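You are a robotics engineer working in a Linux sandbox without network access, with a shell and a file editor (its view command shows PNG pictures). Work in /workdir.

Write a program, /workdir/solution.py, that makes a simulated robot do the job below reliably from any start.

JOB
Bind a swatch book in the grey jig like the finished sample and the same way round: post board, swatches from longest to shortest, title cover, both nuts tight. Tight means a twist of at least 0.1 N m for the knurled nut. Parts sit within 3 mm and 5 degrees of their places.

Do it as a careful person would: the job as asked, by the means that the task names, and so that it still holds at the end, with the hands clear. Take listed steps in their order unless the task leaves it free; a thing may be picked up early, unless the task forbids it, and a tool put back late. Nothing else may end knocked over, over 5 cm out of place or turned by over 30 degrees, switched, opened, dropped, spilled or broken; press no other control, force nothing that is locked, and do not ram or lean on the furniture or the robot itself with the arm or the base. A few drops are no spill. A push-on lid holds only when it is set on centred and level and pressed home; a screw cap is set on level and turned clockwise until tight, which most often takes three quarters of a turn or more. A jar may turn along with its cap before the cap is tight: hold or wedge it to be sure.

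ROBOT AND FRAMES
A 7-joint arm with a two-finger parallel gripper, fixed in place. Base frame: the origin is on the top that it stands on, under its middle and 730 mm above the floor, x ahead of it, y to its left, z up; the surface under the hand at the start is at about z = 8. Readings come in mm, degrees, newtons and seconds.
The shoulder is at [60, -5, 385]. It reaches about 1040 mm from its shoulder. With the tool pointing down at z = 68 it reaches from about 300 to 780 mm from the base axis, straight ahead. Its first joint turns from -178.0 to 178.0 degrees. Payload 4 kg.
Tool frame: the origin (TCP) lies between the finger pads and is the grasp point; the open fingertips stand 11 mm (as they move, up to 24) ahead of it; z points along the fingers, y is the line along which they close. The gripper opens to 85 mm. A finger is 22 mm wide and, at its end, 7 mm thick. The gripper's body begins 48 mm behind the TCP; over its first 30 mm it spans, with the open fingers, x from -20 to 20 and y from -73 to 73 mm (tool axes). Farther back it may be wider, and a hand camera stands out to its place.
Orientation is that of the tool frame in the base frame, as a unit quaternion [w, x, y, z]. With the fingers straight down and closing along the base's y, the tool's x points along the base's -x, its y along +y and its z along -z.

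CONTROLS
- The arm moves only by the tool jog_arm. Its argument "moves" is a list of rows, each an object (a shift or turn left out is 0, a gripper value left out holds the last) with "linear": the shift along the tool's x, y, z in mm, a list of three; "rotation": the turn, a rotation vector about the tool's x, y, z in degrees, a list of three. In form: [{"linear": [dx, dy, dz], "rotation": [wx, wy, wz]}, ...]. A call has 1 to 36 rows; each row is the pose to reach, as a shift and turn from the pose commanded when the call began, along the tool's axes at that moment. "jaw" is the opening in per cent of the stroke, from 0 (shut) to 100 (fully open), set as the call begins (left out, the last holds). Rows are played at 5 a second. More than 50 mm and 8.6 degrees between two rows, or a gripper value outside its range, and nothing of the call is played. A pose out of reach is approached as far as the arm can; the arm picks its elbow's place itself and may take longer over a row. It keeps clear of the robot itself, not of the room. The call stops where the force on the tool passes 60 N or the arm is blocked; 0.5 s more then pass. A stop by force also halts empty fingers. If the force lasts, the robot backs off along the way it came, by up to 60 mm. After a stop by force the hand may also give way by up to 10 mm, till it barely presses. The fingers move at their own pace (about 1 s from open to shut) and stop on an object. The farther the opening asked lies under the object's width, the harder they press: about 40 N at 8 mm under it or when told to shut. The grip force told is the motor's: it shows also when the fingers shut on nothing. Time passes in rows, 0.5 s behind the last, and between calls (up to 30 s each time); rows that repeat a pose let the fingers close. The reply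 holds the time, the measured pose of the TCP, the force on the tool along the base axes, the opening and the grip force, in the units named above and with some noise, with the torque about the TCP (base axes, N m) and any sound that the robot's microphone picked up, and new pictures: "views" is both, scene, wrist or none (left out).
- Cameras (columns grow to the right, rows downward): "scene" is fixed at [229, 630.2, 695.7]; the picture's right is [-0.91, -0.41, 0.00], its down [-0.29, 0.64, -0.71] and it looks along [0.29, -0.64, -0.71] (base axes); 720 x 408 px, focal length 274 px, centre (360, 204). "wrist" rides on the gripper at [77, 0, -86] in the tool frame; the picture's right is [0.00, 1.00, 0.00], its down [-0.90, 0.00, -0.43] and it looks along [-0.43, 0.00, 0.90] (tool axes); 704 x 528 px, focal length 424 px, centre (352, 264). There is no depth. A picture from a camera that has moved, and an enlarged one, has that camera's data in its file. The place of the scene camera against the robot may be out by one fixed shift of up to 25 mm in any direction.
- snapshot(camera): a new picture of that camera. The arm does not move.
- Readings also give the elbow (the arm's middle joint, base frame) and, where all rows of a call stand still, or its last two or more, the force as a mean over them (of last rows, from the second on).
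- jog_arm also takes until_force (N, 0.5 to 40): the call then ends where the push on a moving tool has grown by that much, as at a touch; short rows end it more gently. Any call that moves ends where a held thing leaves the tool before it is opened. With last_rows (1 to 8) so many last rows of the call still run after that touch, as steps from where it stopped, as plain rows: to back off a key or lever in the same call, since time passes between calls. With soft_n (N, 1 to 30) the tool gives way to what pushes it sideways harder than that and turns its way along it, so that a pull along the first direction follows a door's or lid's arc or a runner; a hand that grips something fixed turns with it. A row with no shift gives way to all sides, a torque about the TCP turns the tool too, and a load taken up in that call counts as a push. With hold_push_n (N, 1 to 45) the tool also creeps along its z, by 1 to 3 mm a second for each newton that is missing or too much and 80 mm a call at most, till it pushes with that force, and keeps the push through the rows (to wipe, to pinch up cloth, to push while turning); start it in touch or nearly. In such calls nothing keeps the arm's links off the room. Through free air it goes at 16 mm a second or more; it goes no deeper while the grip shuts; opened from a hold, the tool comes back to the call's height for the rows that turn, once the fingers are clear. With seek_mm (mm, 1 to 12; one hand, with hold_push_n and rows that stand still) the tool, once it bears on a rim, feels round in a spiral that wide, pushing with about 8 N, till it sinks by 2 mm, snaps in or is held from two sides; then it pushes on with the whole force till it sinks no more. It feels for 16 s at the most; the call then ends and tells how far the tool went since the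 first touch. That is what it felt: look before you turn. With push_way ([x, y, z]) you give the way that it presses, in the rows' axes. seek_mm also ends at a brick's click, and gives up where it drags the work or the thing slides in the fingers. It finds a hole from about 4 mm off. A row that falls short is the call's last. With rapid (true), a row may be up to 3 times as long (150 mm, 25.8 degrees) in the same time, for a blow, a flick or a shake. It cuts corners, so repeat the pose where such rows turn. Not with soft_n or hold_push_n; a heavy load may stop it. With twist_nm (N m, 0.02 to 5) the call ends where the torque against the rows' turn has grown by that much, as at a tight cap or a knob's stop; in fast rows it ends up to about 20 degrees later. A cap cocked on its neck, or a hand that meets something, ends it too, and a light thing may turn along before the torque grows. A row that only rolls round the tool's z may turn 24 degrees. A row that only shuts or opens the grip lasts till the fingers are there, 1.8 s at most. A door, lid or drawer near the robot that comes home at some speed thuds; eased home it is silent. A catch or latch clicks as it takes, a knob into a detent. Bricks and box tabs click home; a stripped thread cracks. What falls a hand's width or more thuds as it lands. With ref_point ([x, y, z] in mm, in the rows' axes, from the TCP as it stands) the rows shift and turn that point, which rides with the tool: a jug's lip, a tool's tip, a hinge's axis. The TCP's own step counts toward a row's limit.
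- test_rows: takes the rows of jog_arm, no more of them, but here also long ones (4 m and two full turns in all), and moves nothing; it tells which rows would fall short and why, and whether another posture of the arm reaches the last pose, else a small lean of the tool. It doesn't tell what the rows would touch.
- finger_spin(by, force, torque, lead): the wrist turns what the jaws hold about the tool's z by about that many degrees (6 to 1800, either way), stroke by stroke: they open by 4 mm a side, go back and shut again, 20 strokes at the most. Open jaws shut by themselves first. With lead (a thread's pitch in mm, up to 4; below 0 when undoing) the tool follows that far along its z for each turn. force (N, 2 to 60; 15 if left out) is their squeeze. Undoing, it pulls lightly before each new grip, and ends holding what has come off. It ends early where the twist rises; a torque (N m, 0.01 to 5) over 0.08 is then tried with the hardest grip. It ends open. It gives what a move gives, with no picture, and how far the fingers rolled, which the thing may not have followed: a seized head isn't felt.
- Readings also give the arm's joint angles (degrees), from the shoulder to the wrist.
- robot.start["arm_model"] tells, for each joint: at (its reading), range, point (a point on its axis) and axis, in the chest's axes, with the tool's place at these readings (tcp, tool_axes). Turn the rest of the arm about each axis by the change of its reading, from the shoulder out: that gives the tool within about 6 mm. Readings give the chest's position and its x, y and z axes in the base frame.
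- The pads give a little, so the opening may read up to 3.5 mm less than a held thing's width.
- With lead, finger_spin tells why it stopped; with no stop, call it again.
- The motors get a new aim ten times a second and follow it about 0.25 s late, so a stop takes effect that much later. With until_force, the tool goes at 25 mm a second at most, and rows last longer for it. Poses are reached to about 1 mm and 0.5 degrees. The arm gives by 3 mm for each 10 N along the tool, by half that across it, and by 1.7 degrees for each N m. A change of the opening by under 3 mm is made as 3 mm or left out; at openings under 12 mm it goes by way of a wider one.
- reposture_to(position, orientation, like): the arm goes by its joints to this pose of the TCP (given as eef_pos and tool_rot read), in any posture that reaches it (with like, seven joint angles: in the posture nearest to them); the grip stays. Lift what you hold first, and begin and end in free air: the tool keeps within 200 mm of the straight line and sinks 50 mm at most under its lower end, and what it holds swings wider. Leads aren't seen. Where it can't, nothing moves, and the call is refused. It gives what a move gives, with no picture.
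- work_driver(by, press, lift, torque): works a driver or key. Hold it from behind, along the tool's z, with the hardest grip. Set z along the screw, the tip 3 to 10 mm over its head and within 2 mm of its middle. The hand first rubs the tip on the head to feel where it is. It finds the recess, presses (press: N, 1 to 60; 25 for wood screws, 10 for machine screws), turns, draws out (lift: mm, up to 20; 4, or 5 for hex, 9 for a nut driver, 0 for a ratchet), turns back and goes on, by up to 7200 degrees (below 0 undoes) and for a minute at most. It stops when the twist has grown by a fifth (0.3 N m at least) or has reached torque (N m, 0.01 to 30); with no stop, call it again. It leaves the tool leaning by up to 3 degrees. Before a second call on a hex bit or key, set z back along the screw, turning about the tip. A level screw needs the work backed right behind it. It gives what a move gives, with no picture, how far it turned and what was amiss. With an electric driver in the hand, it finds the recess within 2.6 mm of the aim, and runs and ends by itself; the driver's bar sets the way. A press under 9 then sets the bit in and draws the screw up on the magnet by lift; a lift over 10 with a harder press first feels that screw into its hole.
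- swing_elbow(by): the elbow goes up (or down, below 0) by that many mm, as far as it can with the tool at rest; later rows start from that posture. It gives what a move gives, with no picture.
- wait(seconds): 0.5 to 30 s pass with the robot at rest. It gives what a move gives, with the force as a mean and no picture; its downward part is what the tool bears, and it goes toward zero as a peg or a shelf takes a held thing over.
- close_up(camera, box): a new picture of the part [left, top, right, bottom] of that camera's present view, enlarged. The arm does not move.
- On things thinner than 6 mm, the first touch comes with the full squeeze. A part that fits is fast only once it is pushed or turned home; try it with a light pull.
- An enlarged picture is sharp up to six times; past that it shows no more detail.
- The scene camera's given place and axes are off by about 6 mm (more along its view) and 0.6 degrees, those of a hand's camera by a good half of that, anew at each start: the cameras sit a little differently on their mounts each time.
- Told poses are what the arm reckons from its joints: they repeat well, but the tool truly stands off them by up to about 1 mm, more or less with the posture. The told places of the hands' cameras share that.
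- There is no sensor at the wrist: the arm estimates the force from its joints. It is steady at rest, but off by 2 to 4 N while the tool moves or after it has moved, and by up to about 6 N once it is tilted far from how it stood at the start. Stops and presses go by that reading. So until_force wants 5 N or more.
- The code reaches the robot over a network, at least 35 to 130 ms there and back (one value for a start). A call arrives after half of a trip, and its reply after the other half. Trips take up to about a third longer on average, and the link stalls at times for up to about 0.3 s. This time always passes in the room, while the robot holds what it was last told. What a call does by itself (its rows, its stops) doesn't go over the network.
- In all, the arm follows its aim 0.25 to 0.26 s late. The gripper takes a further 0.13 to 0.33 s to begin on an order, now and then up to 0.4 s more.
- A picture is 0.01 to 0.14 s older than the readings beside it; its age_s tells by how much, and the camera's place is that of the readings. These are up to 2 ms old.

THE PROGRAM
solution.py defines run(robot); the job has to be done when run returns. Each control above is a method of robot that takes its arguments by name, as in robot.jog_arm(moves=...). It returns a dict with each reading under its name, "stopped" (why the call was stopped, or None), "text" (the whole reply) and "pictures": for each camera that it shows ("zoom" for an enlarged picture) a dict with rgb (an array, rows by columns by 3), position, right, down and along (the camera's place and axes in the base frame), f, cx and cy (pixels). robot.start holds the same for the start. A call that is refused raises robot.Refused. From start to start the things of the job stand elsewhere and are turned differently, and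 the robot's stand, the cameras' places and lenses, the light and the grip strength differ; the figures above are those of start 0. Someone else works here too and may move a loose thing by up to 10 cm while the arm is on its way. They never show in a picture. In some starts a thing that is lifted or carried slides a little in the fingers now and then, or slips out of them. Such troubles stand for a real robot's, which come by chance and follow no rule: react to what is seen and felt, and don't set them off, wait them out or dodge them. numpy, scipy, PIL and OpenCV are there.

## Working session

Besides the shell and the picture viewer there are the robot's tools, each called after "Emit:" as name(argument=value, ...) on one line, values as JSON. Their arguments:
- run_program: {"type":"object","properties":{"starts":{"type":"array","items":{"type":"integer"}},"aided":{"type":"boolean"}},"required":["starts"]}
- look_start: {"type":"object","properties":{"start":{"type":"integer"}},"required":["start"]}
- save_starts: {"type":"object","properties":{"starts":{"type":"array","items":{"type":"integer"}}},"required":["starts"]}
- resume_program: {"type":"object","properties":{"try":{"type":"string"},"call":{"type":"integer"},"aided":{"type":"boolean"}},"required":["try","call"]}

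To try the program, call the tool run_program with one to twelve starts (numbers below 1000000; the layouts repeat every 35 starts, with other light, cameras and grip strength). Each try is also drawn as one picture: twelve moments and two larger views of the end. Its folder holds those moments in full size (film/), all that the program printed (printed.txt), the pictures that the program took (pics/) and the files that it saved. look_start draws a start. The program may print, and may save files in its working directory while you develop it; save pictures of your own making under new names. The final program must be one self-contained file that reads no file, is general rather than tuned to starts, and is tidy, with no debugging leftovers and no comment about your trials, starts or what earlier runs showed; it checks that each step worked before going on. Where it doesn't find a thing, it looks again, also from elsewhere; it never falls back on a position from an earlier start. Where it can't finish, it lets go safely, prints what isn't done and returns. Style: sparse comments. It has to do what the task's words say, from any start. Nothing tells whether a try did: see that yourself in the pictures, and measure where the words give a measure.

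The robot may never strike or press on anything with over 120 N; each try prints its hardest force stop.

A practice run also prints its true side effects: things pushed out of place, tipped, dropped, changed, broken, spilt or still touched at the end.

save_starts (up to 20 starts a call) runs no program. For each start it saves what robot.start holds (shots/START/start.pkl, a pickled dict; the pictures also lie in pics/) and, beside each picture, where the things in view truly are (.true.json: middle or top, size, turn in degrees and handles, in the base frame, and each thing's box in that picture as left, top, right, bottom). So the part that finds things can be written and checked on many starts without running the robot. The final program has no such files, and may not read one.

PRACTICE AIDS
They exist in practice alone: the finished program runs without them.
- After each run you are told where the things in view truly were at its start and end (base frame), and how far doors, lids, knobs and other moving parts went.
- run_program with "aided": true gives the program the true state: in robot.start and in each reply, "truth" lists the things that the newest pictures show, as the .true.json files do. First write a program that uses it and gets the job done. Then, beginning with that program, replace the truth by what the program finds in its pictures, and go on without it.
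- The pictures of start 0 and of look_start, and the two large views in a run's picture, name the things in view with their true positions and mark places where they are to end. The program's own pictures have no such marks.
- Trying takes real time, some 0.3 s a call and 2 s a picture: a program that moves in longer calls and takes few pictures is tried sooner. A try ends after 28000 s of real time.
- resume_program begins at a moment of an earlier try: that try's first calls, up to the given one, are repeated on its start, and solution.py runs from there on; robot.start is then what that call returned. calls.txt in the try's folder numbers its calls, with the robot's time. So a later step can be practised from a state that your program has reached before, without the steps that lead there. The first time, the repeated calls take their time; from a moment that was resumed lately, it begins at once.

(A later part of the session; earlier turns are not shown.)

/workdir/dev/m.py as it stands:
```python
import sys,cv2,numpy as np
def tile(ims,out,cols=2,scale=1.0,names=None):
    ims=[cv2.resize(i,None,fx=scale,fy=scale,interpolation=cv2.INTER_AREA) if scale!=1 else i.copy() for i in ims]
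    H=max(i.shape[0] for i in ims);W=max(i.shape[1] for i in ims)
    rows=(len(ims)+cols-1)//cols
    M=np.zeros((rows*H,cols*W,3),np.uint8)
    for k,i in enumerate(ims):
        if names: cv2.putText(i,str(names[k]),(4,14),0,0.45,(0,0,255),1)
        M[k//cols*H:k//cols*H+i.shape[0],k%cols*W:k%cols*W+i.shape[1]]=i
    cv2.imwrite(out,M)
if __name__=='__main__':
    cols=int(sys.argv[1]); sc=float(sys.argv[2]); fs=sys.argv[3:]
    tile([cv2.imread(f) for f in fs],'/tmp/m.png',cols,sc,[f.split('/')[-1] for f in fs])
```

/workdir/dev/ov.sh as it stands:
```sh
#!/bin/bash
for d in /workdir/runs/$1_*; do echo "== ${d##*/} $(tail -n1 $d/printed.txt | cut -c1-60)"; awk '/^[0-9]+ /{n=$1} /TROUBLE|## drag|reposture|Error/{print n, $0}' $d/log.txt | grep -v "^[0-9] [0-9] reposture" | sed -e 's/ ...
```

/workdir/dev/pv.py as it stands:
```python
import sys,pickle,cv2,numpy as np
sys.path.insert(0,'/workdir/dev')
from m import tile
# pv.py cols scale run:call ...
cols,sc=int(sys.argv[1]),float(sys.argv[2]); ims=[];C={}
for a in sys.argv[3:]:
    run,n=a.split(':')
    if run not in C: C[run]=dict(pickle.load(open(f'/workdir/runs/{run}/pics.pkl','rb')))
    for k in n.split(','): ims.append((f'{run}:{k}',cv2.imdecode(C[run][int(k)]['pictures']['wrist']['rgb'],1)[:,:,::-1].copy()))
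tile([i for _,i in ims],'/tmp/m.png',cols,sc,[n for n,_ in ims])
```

Emit:
run_program(starts=[24,26,27,32,33,34,35,36,37,38,39,40], aided=true)

```text
start 24: the program ran to its end; ended at 945 s after 312 calls; force stops 0; side effects: none; picture: runs/018_start24/film.png
truly, at the start (base frame, mm): post board middle [462.0, 276.0, 30.0], turned 177.0 degrees; paper swatch middle [242.0, 119.0, 10.0], turned 179.0 degrees; paper swatch middle [695.0, 179.0, 10.0], turned 173.0 degrees; paper swatch middle [245.0, 287.0, 10.0], turned 179.0 degrees; paper swatch middle [675.0, 12.0, 10.0], turned 173.0 degrees; paper swatch middle [240.0, 35.0, 10.0], turned 179.0 degrees; paper swatch middle [704.0, 262.0, 10.0], turned 173.0 degrees; paper swatch middle [685.0, 95.0, 10.0], turned 173.0 degrees; title cover middle [243.0, 203.0, 10.0], turned 179.0 degrees; knurled nut middle [552.0, 74.0, 6.0], turned 113.0 degrees; knurled nut middle [367.0, 344.0, 6.0], turned -78.0 degrees; second left window sash middle [489.0, -303.0, 585.0], turned to 0.0 degrees (shut 0.0, open 80.0); second left window handle middle [235.0, -229.0, 447.0], turned to 0.0 degrees (shut 0.0, open 90.0); finished sample middle [431.0, -61.0, 37.0], turned -157.0 degrees
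truly, at the end (base frame, mm): post board middle [480.0, 140.0, 31.0], turned 180.0 degrees; paper swatch middle [484.0, 140.0, 13.0], turned -180.0 degrees; paper swatch middle [490.0, 140.0, 18.0], turned 180.0 degrees; paper swatch middle [494.0, 140.0, 22.0], turned 179.0 degrees; paper swatch middle [500.0, 140.0, 27.0], turned 179.0 degrees; paper swatch middle [504.0, 140.0, 31.0], turned 180.0 degrees; paper swatch middle [509.0, 140.0, 36.0], turned 180.0 degrees; paper swatch middle [514.0, 140.0, 40.0], turned 180.0 degrees; title cover middle [520.0, 140.0, 44.0], turned 179.0 degrees; knurled nut middle [551.0, 125.0, 51.0], turned 37.0 degrees; knurled nut middle [489.0, 125.0, 51.0], turned -174.0 degrees; finished sample middle [431.0, -61.0, 37.0], turned -157.0 degrees; slat rest middle [480.0, 320.0, 4.0], turned 180.0 degrees; slat rest middle [690.0, 137.0, 4.0], turned 173.0 degrees; slat rest middle [242.0, 161.0, 4.0], turned 179.0 degrees
truly, parts that move: second left window sash turns from 0 (shut) to 80 (open) degrees: 0 at the start, 0 to 0 on the way, 0 at the end; second left window handle turns from 0 (shut) to 90 (open) degrees: 0 at the start, 0 to 0 on the way, 0 at the end
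The swatch book is bound and both nuts are tight.

start 26: the program ran to its end; ended at 1102 s after 397 calls; force stops 0; side effects: none; picture: runs/018_start26/film.png
truly, at the start (base frame, mm): post board middle [569.0, 304.0, 30.0], turned 50.0 degrees; paper swatch middle [286.0, 149.0, 10.0], turned 165.0 degrees; paper swatch middle [756.0, 193.0, 10.0], turned 163.0 degrees; paper swatch middle [328.0, 312.0, 10.0], turned 165.0 degrees; paper swatch middle [708.0, 33.0, 10.0], turned 163.0 degrees; paper swatch middle [265.0, 68.0, 10.0], turned 165.0 degrees; paper swatch middle [781.0, 274.0, 10.0], turned 163.0 degrees; paper swatch middle [732.0, 113.0, 10.0], turned 163.0 degrees; title cover middle [307.0, 230.0, 10.0], turned 165.0 degrees; knurled nut middle [462.0, -123.0, 6.0], turned 52.0 degrees; knurled nut middle [418.0, 108.0, 6.0], turned 45.0 degrees; finished sample middle [513.0, -24.0, 37.0], turned -178.0 degrees; second left window sash middle [539.0, -303.0, 585.0], turned to 0.0 degrees (shut 0.0, open 80.0); slat rest middle [744.0, 153.0, 4.0], turned 163.0 degrees
truly, at the end (base frame, mm): post board middle [530.0, 140.0, 31.0], turned 180.0 degrees; paper swatch middle [535.0, 140.0, 13.0], turned 180.0 degrees; paper swatch middle [540.0, 140.0, 18.0], turned 180.0 degrees; paper swatch middle [545.0, 139.0, 22.0], turned 180.0 degrees; paper swatch middle [550.0, 139.0, 27.0], turned -180.0 degrees; paper swatch middle [555.0, 140.0, 31.0], turned -180.0 degrees; paper swatch middle [560.0, 140.0, 36.0], turned 180.0 degrees; paper swatch middle [565.0, 140.0, 40.0], turned -180.0 degrees; title cover middle [570.0, 140.0, 44.0], turned -180.0 degrees; knurled nut middle [539.0, 125.0, 51.0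], turned 141.0 degrees; knurled nut middle [601.0, 125.0, 51.0], turned -164.0 degrees; finished sample middle [513.0, -24.0, 37.0], turned -178.0 degrees; slat rest middle [530.0, 320.0, 4.0], turned 180.0 degrees; slat rest middle [744.0, 153.0, 4.0], turned 163.0 degrees; slat rest middle [286.0, 192.0, 4.0], turned 169.0 degrees
truly, parts that move: second left window sash turns from 0 (shut) to 80 (open) degrees: 0 at the start, 0 to 0 on the way, 0 at the end
The swatch book is bound and both nuts are tight.

start 27: the program ran to its end; ended at 901 s after 300 calls; force stops 0; side effects: none; picture: runs/018_start27/film.png
truly, at the start (base frame, mm): post board middle [588.0, 291.0, 31.0], turned -24.0 degrees; paper swatch middle [317.0, 82.0, 10.0], turned -169.0 degrees; paper swatch middle [781.0, 184.0, 10.0], turned 176.0 degrees; paper swatch middle [285.0, 247.0, 10.0], turned -169.0 degrees; paper swatch middle [769.0, 17.0, 10.0], turned 176.0 degrees; paper swatch middle [333.0, -1.0, 10.0], turned -169.0 degrees; paper swatch middle [788.0, 268.0, 10.0], turned 176.0 degrees; paper swatch middle [775.0, 101.0, 10.0], turned 176.0 degrees; title cover middle [301.0, 164.0, 10.0], turned -169.0 degrees; knurled nut middle [555.0, 176.0, 6.0], turned -14.0 degrees; knurled nut middle [487.0, 171.0, 6.0], turned -66.0 degrees; slat rest middle [548.0, 264.0, 4.0], turned 173.0 degrees; slat rest middle [309.0, 123.0, 4.0], turned -169.0 degrees
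truly, at the end (base frame, mm): post board middle [530.0, 90.0, 31.0], turned 180.0 degrees; paper swatch middle [535.0, 90.0, 13.0], turned 180.0 degrees; paper swatch middle [540.0, 90.0, 18.0], turned 180.0 degrees; paper swatch middle [545.0, 90.0, 22.0], turned 180.0 degrees; paper swatch middle [550.0, 90.0, 27.0], turned 180.0 degrees; paper swatch middle [555.0, 91.0, 31.0], turned 180.0 degrees; paper swatch middle [560.0, 90.0, 36.0], turned -180.0 degrees; paper swatch middle [566.0, 90.0, 40.0], turned 179.0 degrees; title cover middle [570.0, 90.0, 44.0], turned 179.0 degrees; knurled nut middle [539.0, 75.0, 51.0], turned -46.0 degrees; knurled nut middle [601.0, 75.0, 51.0], turned -98.0 degrees; finished sample middle [550.0, -22.0, 37.0], turned 166.0 degrees; slat rest middle [548.0, 264.0, 4.0], turned 173.0 degrees; slat rest middle [309.0, 123.0, 4.0], turned -169.0 degrees; slat rest middle [779.0, 143.0, 4.0], turned 176.0 degrees
truly, parts that move: second left window sash turns from 0 (shut) to 80 (open) degrees: 0 at the start, 0 to 0 on the way, 0 at the end
The swatch book is bound and both nuts are tight.

start 32: the program ran to its end; ended at 604 s after 294 calls; force stops 0; side effects: none; picture: runs/018_start32/film.png
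truly, at the start (base frame, mm): post board middle [533.0, 299.0, 31.0], turned 17.0 degrees; paper swatch middle [283.0, 139.0, 10.0], turned 166.0 degrees; paper swatch middle [730.0, 246.0, 10.0], turned 178.0 degrees; paper swatch middle [325.0, 302.0, 10.0], turned 166.0 degrees; paper swatch middle [724.0, 78.0, 10.0], turned 178.0 degrees; paper swatch middle [263.0, 57.0, 10.0], turned 166.0 degrees; paper swatch middle [733.0, 330.0, 10.0], turned 178.0 degrees; paper swatch middle [727.0, 162.0, 10.0], turned 178.0 degrees; title cover middle [304.0, 220.0, 10.0], turned 166.0 degrees; knurled nut middle [638.0, 386.0, 6.0], turned 152.0 degrees; finished sample middle [575.0, -61.0, 37.0], turned -165.0 degrees; slat rest middle [518.0, 302.0, 4.0], turned 163.0 degrees; slat rest middle [728.0, 204.0, 4.0], turned 178.0 degrees; slat rest middle [294.0, 180.0, 4.0], turned 166.0 degrees
truly, at the end (base frame, mm): post board middle [530.0, 140.0, 31.0], turned 180.0 degrees; paper swatch middle [535.0, 140.0, 13.0], turned -180.0 degrees; paper swatch middle [540.0, 139.0, 18.0], turned -180.0 degrees; paper swatch middle [546.0, 139.0, 22.0], turned -180.0 degrees; paper swatch middle [550.0, 139.0, 27.0], turned -179.0 degrees; paper swatch middle [535.0, 195.0, 7.0], turned 180.0 degrees; paper swatch middle [733.0, 330.0, 10.0], turned 178.0 degrees; paper swatch middle [729.0, 191.0, 10.0], turned 166.0 degrees; title cover middle [304.0, 219.0, 10.0], turned 166.0 degrees; knurled nut middle [638.0, 386.0, 6.0], turned 152.0 degrees; slat rest middle [519.0, 304.0, 4.0], turned 164.0 degrees; slat rest middle [728.0, 204.0, 4.0], turned 178.0 degrees; slat rest middle [294.0, 180.0, 4.0], turned 166.0 degrees; finished sample middle [575.0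, -61.0, 37.0], turned -165.0 degrees
truly, parts that move: second left window sash turns from 0 (shut) to 80 (open) degrees: 0 at the start, 0 to 0 on the way, 0 at the end
Stopped because the rows must be a list of 1 to 36 entries. Not done: orange swatch, pink swatch, red swatch, title cover, nut, nut.

start 33: the program ran to its end; ended at 1883 s after 450 calls; force stops 0; side effects: none; picture: runs/018_start33/film.png
truly, at the start (base frame, mm): post board middle [519.0, -154.0, 31.0], turned -106.0 degrees; paper swatch middle [274.0, -201.0, 10.0], turned -171.0 degrees; paper swatch middle [730.0, -43.0, 10.0], turned 173.0 degrees; paper swatch middle [247.0, -35.0, 10.0], turned -171.0 degrees; paper swatch middle [711.0, -210.0, 10.0], turned 173.0 degrees; paper swatch middle [288.0, -284.0, 10.0], turned -171.0 degrees; paper swatch middle [739.0, 40.0, 10.0], turned 173.0 degrees; paper swatch middle [720.0, -127.0, 10.0], turned 173.0 degrees; title cover middle [261.0, -118.0, 10.0], turned -171.0 degrees; knurled nut middle [827.0, -154.0, 6.0], turned 32.0 degrees; knurled nut middle [424.0, -207.0, 6.0], turned -146.0 degrees; finished sample middle [515.0, -328.0, 37.0], turned -177.0 degrees; slat rest middle [530.0, 20.0, 4.0], turned -180.0 degrees; slat rest middle [725.0, -85.0, 4.0], turned 173.0 degrees; slat rest middle [267.0, -160.0, 4.0], turned -171.0 degrees
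truly, at the end (base frame, mm): post board middle [530.0, -160.0, 31.0], turned 180.0 degrees; paper swatch middle [535.0, -160.0, 13.0], turned 180.0 degrees; paper swatch middle [540.0, -160.0, 18.0], turned 180.0 degrees; paper swatch middle [530.0, -76.0, 2.0], turned 180.0 degrees; paper swatch middle [711.0, -210.0, 10.0], turned 173.0 degrees; paper swatch middle [288.0, -284.0, 10.0], turned -171.0 degrees; paper swatch middle [739.0, 40.0, 10.0], turned 173.0 degrees; paper swatch middle [720.0, -127.0, 10.0], turned 173.0 degrees; title cover middle [260.0, -118.0, 10.0], turned -171.0 degrees; knurled nut middle [827.0, -154.0, 6.0], turned 32.0 degrees; knurled nut middle [424.0, -207.0, 6.0], turned -146.0 degrees; slat rest middle [530.0, 20.0, 4.0], turned -180.0 degrees; slat rest middle [725.0, -85.0, 4.0], turned 173.0 degrees
Stopped because the green swatch cannot be reached. Not done: green swatch, yellow swatch, orange swatch, pink swatch, red swatch, title cover, nut, nut.

start 34: the program ran to its end; ended at 958 s after 323 calls; force stops 0; side effects: none; picture: runs/018_start34/film.png
truly, at the start (base frame, mm): post board middle [553.0, 247.0, 31.0], turned -57.0 degrees; paper swatch middle [238.0, 100.0, 10.0], turned 167.0 degrees; paper swatch middle [713.0, 242.0, 10.0], turned 175.0 degrees; paper swatch middle [275.0, 264.0, 10.0], turned 167.0 degrees; paper swatch middle [697.0, 75.0, 10.0], turned 175.0 degrees; paper swatch middle [220.0, 18.0, 10.0], turned 167.0 degrees; paper swatch middle [721.0, 325.0, 10.0], turned 175.0 degrees; paper swatch middle [705.0, 158.0, 10.0], turned 175.0 degrees; title cover middle [257.0, 182.0, 10.0], turned 167.0 degrees; knurled nut middle [366.0, 173.0, 6.0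], turned -4.0 degrees; knurled nut middle [419.0, 232.0, 6.0], turned 34.0 degrees; finished sample middle [446.0, -61.0, 37.0], turned 165.0 degrees; slat rest middle [709.0, 200.0, 4.0], turned 175.0 degrees; second left window handle middle [235.0, -229.0, 447.0], turned to 0.0 degrees (shut 0.0, open 90.0); second left window sash middle [489.0, -303.0, 585.0], turned to 0.0 degrees (shut 0.0, open 80.0); slat rest middle [247.0, 141.0, 4.0], turned 167.0 degrees
truly, at the end (base frame, mm): post board middle [480.0, 140.0, 31.0], turned 180.0 degrees; paper swatch middle [485.0, 140.0, 13.0], turned 180.0 degrees; paper swatch middle [490.0, 140.0, 18.0], turned 180.0 degrees; paper swatch middle [495.0, 140.0, 22.0], turned 180.0 degrees; paper swatch middle [501.0, 140.0, 27.0], turned 180.0 degrees; paper swatch middle [506.0, 140.0, 31.0], turned 180.0 degrees; paper swatch middle [511.0, 140.0, 36.0], turned 180.0 degrees; paper swatch middle [516.0, 139.0, 40.0], turned 180.0 degrees; title cover middle [521.0, 140.0, 44.0], turned 180.0 degrees; knurled nut middle [551.0, 125.0, 51.0], turned 0.0 degrees; knurled nut middle [489.0, 125.0, 51.0], turned 1.0 degrees; finished sample middle [446.0, -61.0, 37.0], turned 165.0 degrees; slat rest middle [480.0, 320.0, 4.0], turned 180.0 degrees; slat rest middle [709.0, 200.0, 4.0], turned 175.0 degrees; slat rest middle [246.0, 135.0, 4.0], turned 167.0 degrees
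truly, parts that move: second left window handle turns from 0 (shut) to 90 (open) degrees: 0 at the start, 0 to 0 on the way, 0 at the end; second left window sash turns from 0 (shut) to 80 (open) degrees: 0 at the start, 0 to 0 on the way, 0 at the end
The swatch book is bound and both nuts are tight.

start 35: the program ran to its end; ended at 1280 s after 458 calls; force stops 0; side effects: none; picture: runs/018_start35/film.png
truly, at the start (base frame, mm): post board middle [552.0, 199.0, 30.0], turned 36.0 degrees; paper swatch middle [272.0, 31.0, 10.0], turned -175.0 degrees; paper swatch middle [755.0, 125.0, 10.0], turned 177.0 degrees; paper swatch middle [258.0, 199.0, 10.0], turned -175.0 degrees; paper swatch middle [747.0, -43.0, 10.0], turned 177.0 degrees; paper swatch middle [280.0, -53.0, 10.0], turned -175.0 degrees; paper swatch middle [759.0, 209.0, 10.0], turned 177.0 degrees; paper swatch middle [751.0, 41.0, 10.0], turned 177.0 degrees; title cover middle [265.0, 115.0, 10.0], turned -175.0 degrees; knurled nut middle [842.0, 277.0, 6.0], turned 6.0 degrees; knurled nut middle [426.0, 139.0, 6.0], turned -161.0 degrees; finished sample middle [485.0, -157.0, 37.0], turned 156.0 degrees; slat rest middle [513.0, 227.0, 4.0], turned 179.0 degrees; slat rest middle [753.0, 83.0, 4.0], turned 177.0 degrees; slat rest middle [269.0, 73.0, 4.0], turned -175.0 degrees
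truly, at the end (base frame, mm): post board middle [530.0, 40.0, 31.0], turned 180.0 degrees; paper swatch middle [534.0, 40.0, 13.0], turned 180.0 degrees; paper swatch middle [539.0, 41.0, 18.0], turned 180.0 degrees; paper swatch middle [544.0, 40.0, 22.0], turned 180.0 degrees; paper swatch middle [549.0, 39.0, 27.0], turned 180.0 degrees; paper swatch middle [554.0, 40.0, 31.0], turned 180.0 degrees; paper swatch middle [559.0, 40.0, 36.0], turned 180.0 degrees; paper swatch middle [565.0, 40.0, 40.0], turned 180.0 degrees; title cover middle [570.0, 40.0, 44.0], turned 179.0 degrees; knurled nut middle [539.0, 25.0, 51.0], turned -145.0 degrees; knurled nut middle [601.0, 25.0, 51.0], turned 162.0 degrees; finished sample middle [485.0, -157.0, 37.0], turned 156.0 degrees; slat rest middle [513.0, 227.0, 4.0], turned 179.0 degrees; slat rest middle [755.0, 79.0, 4.0], turned 177.0 degrees; slat rest middle [269.0, 73.0, 4.0], turned -175.0 degrees
truly, parts that move: second left window handle turns from 0 (shut) to 90 (open) degrees: 0 at the start, 0 to 0 on the way, 0 at the end
The swatch book is bound and both nuts are tight.

start 36: the program ran to its end; ended at 1318 s after 482 calls; force stops 1, the hardest at 64 N; side effects: none; picture: runs/018_start36/film.png
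truly, at the start (base frame, mm): post board middle [526.0, 297.0, 31.0], turned -20.0 degrees; paper swatch middle [315.0, 115.0, 10.0], turned -171.0 degrees; paper swatch middle [769.0, 232.0, 10.0], turned 168.0 degrees; paper swatch middle [287.0, 280.0, 10.0], turned -171.0 degrees; paper swatch middle [734.0, 68.0, 10.0], turned 168.0 degrees; paper swatch middle [329.0, 32.0, 10.0], turned -171.0 degrees; paper swatch middle [786.0, 314.0, 10.0], turned 168.0 degrees; paper swatch middle [751.0, 150.0, 10.0], turned 168.0 degrees; title cover middle [301.0, 198.0, 10.0], turned -171.0 degrees; knurled nut middle [279.0, 359.0, 6.0], turned -96.0 degrees; slat rest middle [308.0, 156.0, 4.0], turned -171.0 degrees
truly, at the end (base frame, mm): post board middle [530.0, 140.0, 31.0], turned 180.0 degrees; paper swatch middle [534.0, 140.0, 13.0], turned 180.0 degrees; paper swatch middle [539.0, 140.0, 18.0], turned 180.0 degrees; paper swatch middle [544.0, 140.0, 22.0], turned 180.0 degrees; paper swatch middle [549.0, 140.0, 27.0], turned 180.0 degrees; paper swatch middle [554.0, 140.0, 31.0], turned 180.0 degrees; paper swatch middle [559.0, 140.0, 36.0], turned 180.0 degrees; paper swatch middle [564.0, 140.0, 40.0], turned -180.0 degrees; title cover middle [569.0, 140.0, 44.0], turned -180.0 degrees; knurled nut middle [601.0, 125.0, 51.0], turned 99.0 degrees; knurled nut middle [539.0, 125.0, 51.0], turned -144.0 degrees; finished sample middle [536.0, -45.0, 37.0], turned 172.0 degrees; slat rest middle [572.0, 331.0, 4.0], turned 173.0 degrees; slat rest middle [760.0, 191.0, 4.0], turned 168.0 degrees; slat rest middle [308.0, 156.0, 4.0], turned -171.0 degrees
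truly, parts that move: second left window handle turns from 0 (shut) to 90 (open) degrees: 0 at the start, 0 to 0 on the way, 0 at the end; second left window sash turns from 0 (shut) to 80 (open) degrees: 0 at the start, 0 to 0 on the way, -0 at the end
The swatch book is bound and both nuts are tight.

start 37: the program ran to its end; ended at 994 s after 359 calls; force stops 0; side effects: none; picture: runs/018_start37/film.png
truly, at the start (base frame, mm): post board middle [545.0, 303.0, 31.0], turned 145.0 degrees; paper swatch middle [307.0, 115.0, 10.0], turned -162.0 degrees; paper swatch middle [736.0, 248.0, 10.0], turned 180.0 degrees; paper swatch middle [255.0, 275.0, 10.0], turned -162.0 degrees; paper swatch middle [735.0, 80.0, 10.0], turned 180.0 degrees; paper swatch middle [333.0, 35.0, 10.0], turned -162.0 degrees; paper swatch middle [736.0, 332.0, 10.0], turned 180.0 degrees; paper swatch middle [736.0, 164.0, 10.0], turned 180.0 degrees; title cover middle [281.0, 195.0, 10.0], turned -162.0 degrees; knurled nut middle [332.0, 381.0, 6.0], turned 112.0 degrees; knurled nut middle [553.0, 76.0, 6.0], turned -84.0 degrees; slat rest middle [294.0, 155.0, 4.0], turned -162.0 degrees; slat rest middle [529.0, 322.0, 4.0], turned 175.0 degrees; finished sample middle [536.0, -16.0, 37.0], turned 167.0 degrees
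truly, at the end (base frame, mm): post board middle [530.0, 140.0, 31.0], turned 180.0 degrees; paper swatch middle [535.0, 140.0, 13.0], turned 180.0 degrees; paper swatch middle [540.0, 139.0, 18.0], turned -180.0 degrees; paper swatch middle [545.0, 140.0, 22.0], turned -180.0 degrees; paper swatch middle [549.0, 139.0, 27.0], turned -179.0 degrees; paper swatch middle [555.0, 140.0, 31.0], turned 180.0 degrees; paper swatch middle [560.0, 139.0, 36.0], turned 180.0 degrees; paper swatch middle [565.0, 140.0, 40.0], turned 179.0 degrees; title cover middle [570.0, 139.0, 44.0], turned 180.0 degrees; knurled nut middle [539.0, 125.0, 51.0], turned 54.0 degrees; knurled nut middle [601.0, 125.0, 51.0], turned -161.0 degrees; finished sample middle [536.0, -16.0, 37.0], turned 167.0 degrees; slat rest middle [529.0, 322.0, 4.0], turned 175.0 degrees; slat rest middle [736.0, 206.0, 4.0], turned 180.0 degrees; slat rest middle [294.0, 155.0, 4.0], turned -162.0 degrees
truly, parts that move: second left window sash turns from 0 (shut) to 80 (open) degrees: 0 at the start, 0 to 0 on the way, 0 at the end
The swatch book is bound and both nuts are tight.

start 38: the program ran to its end; ended at 1234 s after 414 calls; force stops 0; side effects: none; picture: runs/018_start38/film.png
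truly, at the start (base frame, mm): post board middle [499.0, 169.0, 31.0], turned -94.0 degrees; paper swatch middle [301.0, 128.0, 10.0], turned 171.0 degrees; paper swatch middle [777.0, 148.0, 10.0], turned 170.0 degrees; paper swatch middle [328.0, 294.0, 10.0], turned 171.0 degrees; paper swatch middle [748.0, -18.0, 10.0], turned 170.0 degrees; paper swatch middle [287.0, 45.0, 10.0], turned 171.0 degrees; paper swatch middle [792.0, 230.0, 10.0], turned 170.0 degrees; paper swatch middle [763.0, 65.0, 10.0], turned 170.0 degrees; title cover middle [315.0, 211.0, 10.0], turned 171.0 degrees; knurled nut middle [654.0, 114.0, 6.0], turned 163.0 degrees; knurled nut middle [608.0, 81.0, 6.0], turned -171.0 degrees; finished sample middle [530.0, -52.0, 37.0], turned -165.0 degrees; slat rest middle [308.0, 170.0, 4.0], turned 171.0 degrees; second left window handle middle [285.0, -229.0, 447.0], turned to 0.0 degrees (shut 0.0, open 90.0); slat rest middle [770.0, 106.0, 4.0], turned 170.0 degrees; slat rest middle [530.0, 320.0, 4.0], turned -180.0 degrees
truly, at the end (base frame, mm): post board middle [530.0, 140.0, 31.0], turned 180.0 degrees; paper swatch middle [535.0, 140.0, 13.0], turned 180.0 degrees; paper swatch middle [540.0, 140.0, 18.0], turned 180.0 degrees; paper swatch middle [545.0, 140.0, 22.0], turned 180.0 degrees; paper swatch middle [550.0, 139.0, 27.0], turned 180.0 degrees; paper swatch middle [556.0, 139.0, 31.0], turned 180.0 degrees; paper swatch middle [560.0, 139.0, 36.0], turned 180.0 degrees; paper swatch middle [565.0, 139.0, 40.0], turned 180.0 degrees; title cover middle [570.0, 140.0, 44.0], turned -180.0 degrees; knurled nut middle [601.0, 125.0, 51.0], turned 155.0 degrees; knurled nut middle [539.0, 125.0, 51.0], turned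 113.0 degrees; finished sample middle [530.0, -52.0, 37.0], turned -165.0 degrees; slat rest middle [530.0, 320.0, 4.0], turned -180.0 degrees; slat rest middle [770.0, 106.0, 4.0], turned 170.0 degrees; slat rest middle [308.0, 170.0, 4.0], turned 171.0 degrees
truly, parts that move: second left window handle turns from 0 (shut) to 90 (open) degrees: 0 at the start, 0 to 0 on the way, 0 at the end; second left window sash turns from 0 (shut) to 80 (open) degrees: 0 at the start, 0 to 0 on the way, 0 at the end
The swatch book is bound and both nuts are tight.

start 39: the program ran to its end; ended at 345 s after 171 calls; force stops 0; side effects: none; picture: runs/018_start39/film.png
truly, at the start (base frame, mm): post board middle [512.0, 288.0, 31.0], turned 165.0 degrees; paper swatch middle [331.0, 107.0, 10.0], turned -178.0 degrees; paper swatch middle [728.0, 171.0, 10.0], turned 180.0 degrees; paper swatch middle [326.0, 275.0, 10.0], turned -178.0 degrees; paper swatch middle [728.0, 3.0, 10.0], turned 180.0 degrees; paper swatch middle [333.0, 23.0, 10.0], turned -178.0 degrees; paper swatch middle [729.0, 255.0, 10.0], turned 180.0 degrees; paper swatch middle [728.0, 87.0, 10.0], turned 180.0 degrees; title cover middle [328.0, 191.0, 10.0], turned -178.0 degrees; knurled nut middle [835.0, 192.0, 6.0], turned 52.0 degrees; knurled nut middle [510.0, 80.0, 6.0], turned 122.0 degrees; slat rest middle [512.0, 288.0, 4.0], turned 165.0 degrees; slat rest middle [329.0, 149.0, 4.0], turned -178.0 degrees
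truly, at the end (base frame, mm): post board middle [530.0, 140.0, 31.0], turned 180.0 degrees; paper swatch middle [535.0, 140.0, 13.0], turned -180.0 degrees; paper swatch middle [541.0, 139.0, 18.0], turned -179.0 degrees; paper swatch middle [529.0, 234.0, 2.0], turned 177.0 degrees; paper swatch middle [728.0, 3.0, 10.0], turned 180.0 degrees; paper swatch middle [333.0, 23.0, 10.0], turned -178.0 degrees; paper swatch middle [729.0, 255.0, 10.0], turned 180.0 degrees; paper swatch middle [728.0, 87.0, 10.0], turned 180.0 degrees; title cover middle [328.0, 191.0, 10.0], turned -178.0 degrees; knurled nut middle [835.0, 192.0, 6.0], turned 52.0 degrees; knurled nut middle [510.0, 80.0, 6.0], turned 122.0 degrees; slat rest middle [511.0, 302.0, 4.0], turned 175.0 degrees; slat rest middle [329.0, 149.0, 4.0], turned -178.0 degrees; slat rest middle [728.0, 129.0, 4.0], turned 180.0 degrees; finished sample middle [522.0, -43.0, 37.0], turned -175.0 degrees
truly, parts that move: second left window sash turns from 0 (shut) to 80 (open) degrees: 0 at the start, 0 to 0 on the way, 0 at the end
Stopped because the rows must be a list of 1 to 36 entries. Not done: green swatch, yellow swatch, orange swatch, pink swatch, red swatch, title cover, nut, nut.

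start 40: the program ran to its end; ended at 1660 s after 128 calls; force stops 0; side effects: none; picture: runs/018_start40/film.png
truly, at the start (base frame, mm): post board middle [605.0, 268.0, 31.0], turned -60.0 degrees; paper swatch middle [272.0, 154.0, 10.0], turned -169.0 degrees; paper swatch middle [777.0, 157.0, 10.0], turned -174.0 degrees; paper swatch middle [240.0, 319.0, 10.0], turned -169.0 degrees; paper swatch middle [794.0, -10.0, 10.0], turned -174.0 degrees; paper swatch middle [287.0, 72.0, 10.0], turned -169.0 degrees; paper swatch middle [769.0, 241.0, 10.0], turned -174.0 degrees; paper swatch middle [785.0, 73.0, 10.0], turned -174.0 degrees; title cover middle [256.0, 237.0, 10.0], turned -169.0 degrees; knurled nut middle [513.0, 191.0, 6.0], turned -18.0 degrees; knurled nut middle [473.0, 214.0, 6.0], turned -98.0 degrees; second left window handle middle [285.0, -229.0, 447.0], turned to 0.0 degrees (shut 0.0, open 90.0); second left window sash middle [539.0, -303.0, 585.0], turned to 0.0 degrees (shut 0.0, open 80.0); finished sample middle [498.0, -31.0, 37.0], turned -151.0 degrees
truly, at the end (base frame, mm): post board middle [605.0, 268.0, 31.0], turned -60.0 degrees; paper swatch middle [272.0, 154.0, 10.0], turned -169.0 degrees; paper swatch middle [777.0, 157.0, 10.0], turned -174.0 degrees; paper swatch middle [240.0, 319.0, 10.0], turned -169.0 degrees; paper swatch middle [794.0, -10.0, 10.0], turned -174.0 degrees; paper swatch middle [287.0, 72.0, 10.0], turned -169.0 degrees; paper swatch middle [769.0, 241.0, 10.0], turned -174.0 degrees; paper swatch middle [785.0, 73.0, 10.0], turned -174.0 degrees; title cover middle [256.0, 237.0, 10.0], turned -169.0 degrees; knurled nut middle [513.0, 191.0, 6.0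], turned -18.0 degrees; knurled nut middle [473.0, 214.0, 6.0], turned -98.0 degrees; finished sample middle [498.0, -31.0, 37.0], turned -151.0 degrees; slat rest middle [530.0, 320.0, 4.0], turned 180.0 degrees; slat rest middle [781.0, 115.0, 4.0], turned -174.0 degrees; slat rest middle [264.0, 196.0, 4.0], turned -169.0 degrees
truly, parts that move: second left window handle turns from 0 (shut) to 90 (open) degrees: 0 at the start, 0 to 0 on the way, 0 at the end; second left window sash turns from 0 (shut) to 80 (open) degrees: 0 at the start, 0 to 0 on the way, 0 at the end
Stopped because the pictures do not agree with each other. Not done: post board, purple swatch, blue swatch, green swatch, yellow swatch, orange swatch, pink swatch, red swatch, title cover, nut, nut.
```

```bash
cd /workdir; dev/ov.sh 018
```

```text
== 018_start24 The swatch book is bound and both nuts are tight.
20 post board INJ;48 purple INJ;117 yellow INJ;168 pink INJ;264 1 INJ;
== 018_start26 The swatch book is bound and both nuts are tight.
37 purple INJ;41 drag [ 0. 85. 0.];96 green INJ;100 drag [-51.96 30. 0. ];136 yellow INJ;140 drag [ 0. 40. 0.];148 drag [ 0. 40. 0.];156 drag [ 0. 40. 0.];211 pink INJ;243 red INJ;276 title cover INJ;306 0 INJ;
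== 018_start27 The swatch book is bound and both nuts are tight.
55 blue INJ;107 yellow INJ;160 pink INJ;192 red INJ;
== 018_start32 Stopped because the rows must be a list of 1 to 36 entries. 
35 purple INJ;46 purple SLIP 7:;97 green INJ;107 green the fingers missed the green;115 green the fingers missed the green;118 drag [-51.96 30. 0. ];154 yellow INJ;186 orange INJ;190 drag [-6.47 24.15 0. ];198 drag [-6.47 24.15 0. ];206 drag [-6.47 24.15 0. ];214 drag [-6.47 24.15 0. ];222 drag [ 0. 60. 0.];230 drag [-6.47 24.15 0. ];237 orange the orange cannot be reached;239 drag [-95.26 55. 0. ];242 orange the rows must be a list of 1 to 36 entries;245 drag [-95.26 55. 0. ];248 orange the rows must be a list of 1 to 36 entries;251 drag [-95.26 55. 0. ];254 orange the rows must be a list of 1 to 36 entries;257 drag [-95.26 55. 0. ];260 orange the rows must be a list of 1 to 36 entries;263 drag [-95.26 55. 0. ];266 orange the rows must be a list of 1 to 36 entries;269 drag [-95.26 55. 0. ];272 orange the rows must be a list of 1 to 36 entries;275 drag [-95.26 55. 0. ];278 orange the rows must be a list of 1 to 36 entries;281 drag [-95.26 55. 0. ];284 orange the rows must be a list of 1 to 36 entries;
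== 018_start33 Stopped because the green swatch cannot be reached. Not done
52 blue SLIP 5:;63 blue SLIP 7:;92 green SLIP 6:;106 green INJ;118 green the green is not to be seen;167 green the green cannot be reached;216 green the green cannot be reached;255 green the green is not to be seen;305 green the green cannot be reached;355 green the green cannot be reached;404 green the green cannot be reached;449 green the green cannot be reached;
== 018_start34 The swatch book is bound and both nuts are tight.
36 purple INJ;125 orange INJ;195 title cover INJ;204 title cover SLIP 5:;212 title cover SLIP 5:;220 title cover SLIP 5:;233 title cover SLIP 2:;
== 018_start35 The swatch book is bound and both nuts are tight.
33 purple INJ;122 orange INJ;155 pink INJ;159 drag [-12.5 21.65 0. ];175 pink SLIP 4:;255 1 the fingers missed the nut;271 1 INJ;287 1 INJ;309 1 SLIP 21:;323 1 the arm fell short;333 reposture;368 1 the arm fell short;379 reposture;431 reposture;
== 018_start36 The swatch book is bound and both nuts are tight.
19 post board INJ;47 purple SLIP 4:;59 purple INJ;129 yellow INJ;139 yellow SLIP 6:;189 pink INJ;221 red INJ;250 title cover SLIP 5:;281 0 INJ;292 0 something is in the way beside the nut;303 0 something is in the way beside the nut;312 0 SLIP 3: the force on the tool passed its limit at 64 N the readi;328 0 INJ;379 1 INJ;401 1 INJ;455 reposture;
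== 018_start37 The swatch book is bound and both nuts are tight.
18 post board SLIP 4:;48 purple INJ;81 blue INJ;130 yellow SLIP 8:;160 orange SLIP 6:;192 pink INJ;224 red INJ;228 drag [-82.1 22. 0. ];237 red the red has moved;312 1 SLIP 14:;328 1 INJ;
== 018_start38 The swatch book is bound and both nuts are tight.
169 title cover INJ;173 drag [ 0. 40. 0.];181 drag [ 0. 40. 0.];189 drag [ 0. 40. 0.];197 drag [ 0. 40. 0.];205 drag [ 0. 40. 0.];213 drag [ 0. 40. 0.];220 title cover the title cover cannot be reached;222 drag [ 0. 40. 0.];230 drag [ 0. 40. 0.];238 drag [ 0. 40. 0.];246 drag [73.61 42.5 0. ];254 drag [-73.61 42.5 0. ];262 drag [73.61 42.5 0. ];269 title cover the title cover cannot be reached;271 drag [73.61 42.5 0. ];279 drag [ 0. 25. 0.];287 drag [ 0. 25. 0.];295 drag [ 0. 25. 0.];303 drag [ 0. 25. 0.];311 drag [ 0. 25. 0.];318 title cover the title cover cannot be reached;320 drag [ 0. 25. 0.];
== 018_start39 Stopped because the rows must be a list of 1 to 36 entries. 
18 post board INJ;65 blue INJ;97 green INJ;101 drag [ 0. 60. 0.];109 drag [-110. 0. 0.];112 green the rows must be a list of 1 to 36 entries;115 drag [-110. 0. 0.];118 green the rows must be a list of 1 to 36 entries;121 drag [-110. 0. 0.];124 green the rows must be a list of 1 to 36 entries;127 drag [-110. 0. 0.];130 green the rows must be a list of 1 to 36 entries;133 drag [-110. 0. 0.];136 green the rows must be a list of 1 to 36 entries;139 drag [-110. 0. 0.];142 green the rows must be a list of 1 to 36 entries;145 drag [-110. 0. 0.];148 green the rows must be a list of 1 to 36 entries;151 drag [-110. 0. 0.];154 green the rows must be a list of 1 to 36 entries;157 drag [-110. 0. 0.];160 green the rows must be a list of 1 to 36 entries;
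== 018_start40 Stopped because the pictures do not agree with each other. N
16 the jig or the sample is not to be seen;19 reposture;25 the pictures do not agree with each other;28 reposture;40 the jig or the sample is not to be seen;43 reposture;49 the pictures do not agree with each other;52 reposture;64 the jig or the sample is not to be seen;67 reposture;79 the jig or the sample is not to be seen;82 reposture;94 the jig or the sample is not to be seen;97 reposture;103 the pictures do not agree with each other;106 reposture;118 the jig or the sample is not to be seen;121 reposture;127 the pictures do not agree with each other;
```

```bash
cd /workdir && grep -v "^    plate\|TRUTH\|^    nut" runs/018_start40/log.txt | awk '/^[0-9]+ /{n=$1} n<=26' | grep -v "^[0-9]" | cut -c1-140 | uniq | head -60; grep "## cal" runs/018_start40/log.txt; python3 dev/pv.py 3 0.6 018_start40:4,5,6,7,8,9
```

```text
    sample [534.11 -19.76  22.53  -0.2   -0.03  28.66] 1.07 0.77
    sample [533.37 -18.68  24.14   0.31  -0.02  28.96] 0.58 0.56
## cal [ 0.03 -3.63 -1.95 -0.06 -0.02  0.07] 0.8844079375267029 27
    sample [536.52 -18.98  24.41   0.16  -0.14  28.96] 0.58 0.67
    jig [529.65 140.01   0.72  -0.01   0.04  -0.06] 0.082 0.48 0.54
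    jig [670.25 299.9   -1.83   0.03   0.07  93.1 ] 0.035 0.2 0.22
    jig [760.67 113.25   4.14   0.23  -0.03  95.52] 0.03 0.59 0.25
    jig [768.7   56.84  -0.74   0.03  -0.03  95.74] 0.03 0.61 0.25
    jig [529.56 140.02   0.63  -0.01   0.04  -0.07] 0.148 0.47 0.54
    jig [529.56 140.02   0.62  -0.01   0.04  -0.07] 0.061 0.47 0.54
    jig [ 771.79 -106.99    2.27   -0.07   -0.01   -0.34] 0.047 0.21 0.22
    jig [527.36 198.46  -1.1   -0.02   0.06  89.83] 0.043 0.26 0.16
    jig [529.66 140.01   0.73  -0.02   0.03  -0.06] 0.18 0.48 0.54
    jig [529.56 140.02   0.64  -0.01   0.04  -0.07] 0.06 0.47 0.54
    jig [529.6  147.59   0.82  -0.12  -0.06 174.34] 0.043 0.21 0.26
    jig [ 554.28 -106.22    2.11   -0.06    0.     -0.29] 0.043 0.33 0.21
    jig [529.65 140.01   0.72  -0.01   0.04  -0.06] 0.143 0.48 0.54
    jig [529.56 140.02   0.64  -0.01   0.04  -0.07] 0.109 0.47 0.54
    jig [529.55 140.02   0.61  -0.01   0.04  -0.07] 0.05 0.47 0.55
    jig [562.13 339.46  -0.1   -0.03  -0.04   0.04] 0.045 0.34 0.2
    jig [529.66 140.01   0.72  -0.02   0.03  -0.06] 0.111 0.48 0.54
    jig [529.59 140.02   0.68  -0.01   0.03  -0.07] 0.063 0.48 0.54
    jig [674.6  105.4   -0.43  -0.06   0.   105.09] 0.035 0.17 0.15
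    jig [760.7  113.27   4.12   0.22  -0.03  95.53] 0.035 0.58 0.25
    jig [529.65 140.01   0.73  -0.01   0.03  -0.06] 0.118 0.48 0.54
    jig [529.56 140.02   0.64  -0.01   0.04  -0.07] 0.047 0.48 0.54
    jig [529.56 140.02   0.63  -0.01   0.04  -0.07] 0.04 0.47 0.54
    jig [536.43 232.21   0.56  -0.04   0.02 171.98] 0.036 0.22 0.14
    sample [536.29 -19.24  23.96   0.12  -0.12  28.97] 0.58 0.65
    jig [529.66 139.97   0.28  -0.07   0.23  -0.06] 0.094 0.49 0.53
    jig [529.66 139.97   0.28  -0.07   0.23  -0.06] 0.06 0.49 0.53
    jig [529.65 140.02   0.2   -0.05  -0.18 179.26] 0.049 0.44 0.35
    jig [558.71 226.32  -0.47   0.01   0.07 163.  ] 0.048 0.19 0.16
    jig [529.66 139.97   0.28  -0.06   0.23  -0.06] 0.082 0.49 0.53
    jig [762.36 113.78   2.37   0.05  -0.08  95.61] 0.03 0.49 0.22
    jig [769.    56.58  -1.5   -0.05  -0.1   95.78] 0.03 0.54 0.24
    jig [665.59 300.52   0.26   0.07   0.01  91.43] 0.03 0.2 0.18
    jig [529.66 139.97   0.28  -0.07   0.23  -0.06] 0.148 0.49 0.53
    jig [529.66 139.97   0.28  -0.07   0.23  -0.06] 0.061 0.49 0.53
    jig [ 771.58 -107.66    3.23   -0.11   -0.02   -0.02] 0.047 0.23 0.28
    jig [527.38 198.99   0.77   0.    -0.01  89.87] 0.043 0.24 0.15
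    jig [529.65 139.97   0.27  -0.07   0.23  -0.06] 0.18 0.49 0.53
    jig [529.66 139.97   0.28  -0.06   0.23  -0.06] 0.06 0.49 0.53
    jig [529.8  147.12   0.71  -0.11  -0.1  174.65] 0.043 0.2 0.26
    jig [ 552.51 -108.3     0.13   -0.      0.01    0.1 ] 0.043 0.4 0.16
    jig [529.65 139.97   0.27  -0.07   0.23  -0.06] 0.143 0.49 0.53
    jig [529.66 139.97   0.28  -0.06   0.23  -0.06] 0.109 0.49 0.53
    jig [529.65 139.97   0.27  -0.07   0.23  -0.06] 0.05 0.49 0.53
    jig [562.71 338.48   1.32  -0.01   0.01  -0.11] 0.045 0.35 0.23
    jig [529.66 139.97   0.28  -0.07   0.23  -0.06] 0.111 0.49 0.53
    jig [529.64 139.97   0.25  -0.06   0.23  -0.06] 0.063 0.49 0.53
    jig [673.13 109.79   0.61  -0.02  -0.04 105.37] 0.035 0.17 0.13
    jig [762.36 113.76   2.41   0.06  -0.09  95.57] 0.035 0.49 0.22
    sample [536.56 -18.82  24.51   0.12  -0.09  28.95] 0.58 0.67
    jig [529.73 139.95   0.15  -0.04   0.24  -0.08] 0.058 0.52 0.51
    jig [523.58 139.95  -0.29   0.     0.06  -0.12] 0.048 0.39 0.31
    jig [762.59 113.49   1.8    0.1    0.01  95.56] 0.044 0.55 0.22
    jig [542.64 198.7    0.65   0.03  -0.11  89.68] 0.041 0.26 0.14
    jig [529.71 139.95   0.12  -0.04   0.24  -0.08] 0.094 0.52 0.51
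    jig [529.72 139.95   0.12  -0.04   0.24  -0.08] 0.06 0.52 0.51
## cal [ 0.03 -3.63 -1.95 -0.06 -0.02  0.07] 0.8844079375267029 27
## cal [ 0.37  0.34 -1.38 -0.08 -0.06 -0.  ] 0.5589902997016907 25
## cal [ 0.18 -3.34 -2.26 -0.05 -0.04  0.06] 0.8772538900375366 25
## cal [-0.28 -0.12 -1.15 -0.11  0.   -0.05] 0.5537015199661255 25
## cal [ 0.26 -3.56 -2.06 -0.08 -0.05  0.06] 0.8761423826217651 26
## cal [ 0.33 -1.07 -2.21  0.11  0.04 -0.15] 0.7069627046585083 29
## cal [-0.05 -3.31 -2.28 -0.05 -0.02  0.06] 0.8806382417678833 29
## cal [-1.08  0.53 -1.64  0.04  0.1   0.01] 0.56090247631073 26
## cal [ 0.34 -3.49 -2.11 -0.06 -0.07  0.02] 0.8788172006607056 24
## cal [-0.2   1.15 -1.   -0.03  0.02 -0.03] 0.5643602013587952 28Traceback (most recent call last):
  File "/workdir/dev/pv.py", line 9, in <module>
    for k in n.split(','): ims.append((f'{run}:{k}',cv2.imdecode(C[run][int(k)]['pictures']['wrist']['rgb'],1)[:,:,::-1].copy()))
                                                                 ~~~~~~^^^^^^^^
KeyError: 4
```

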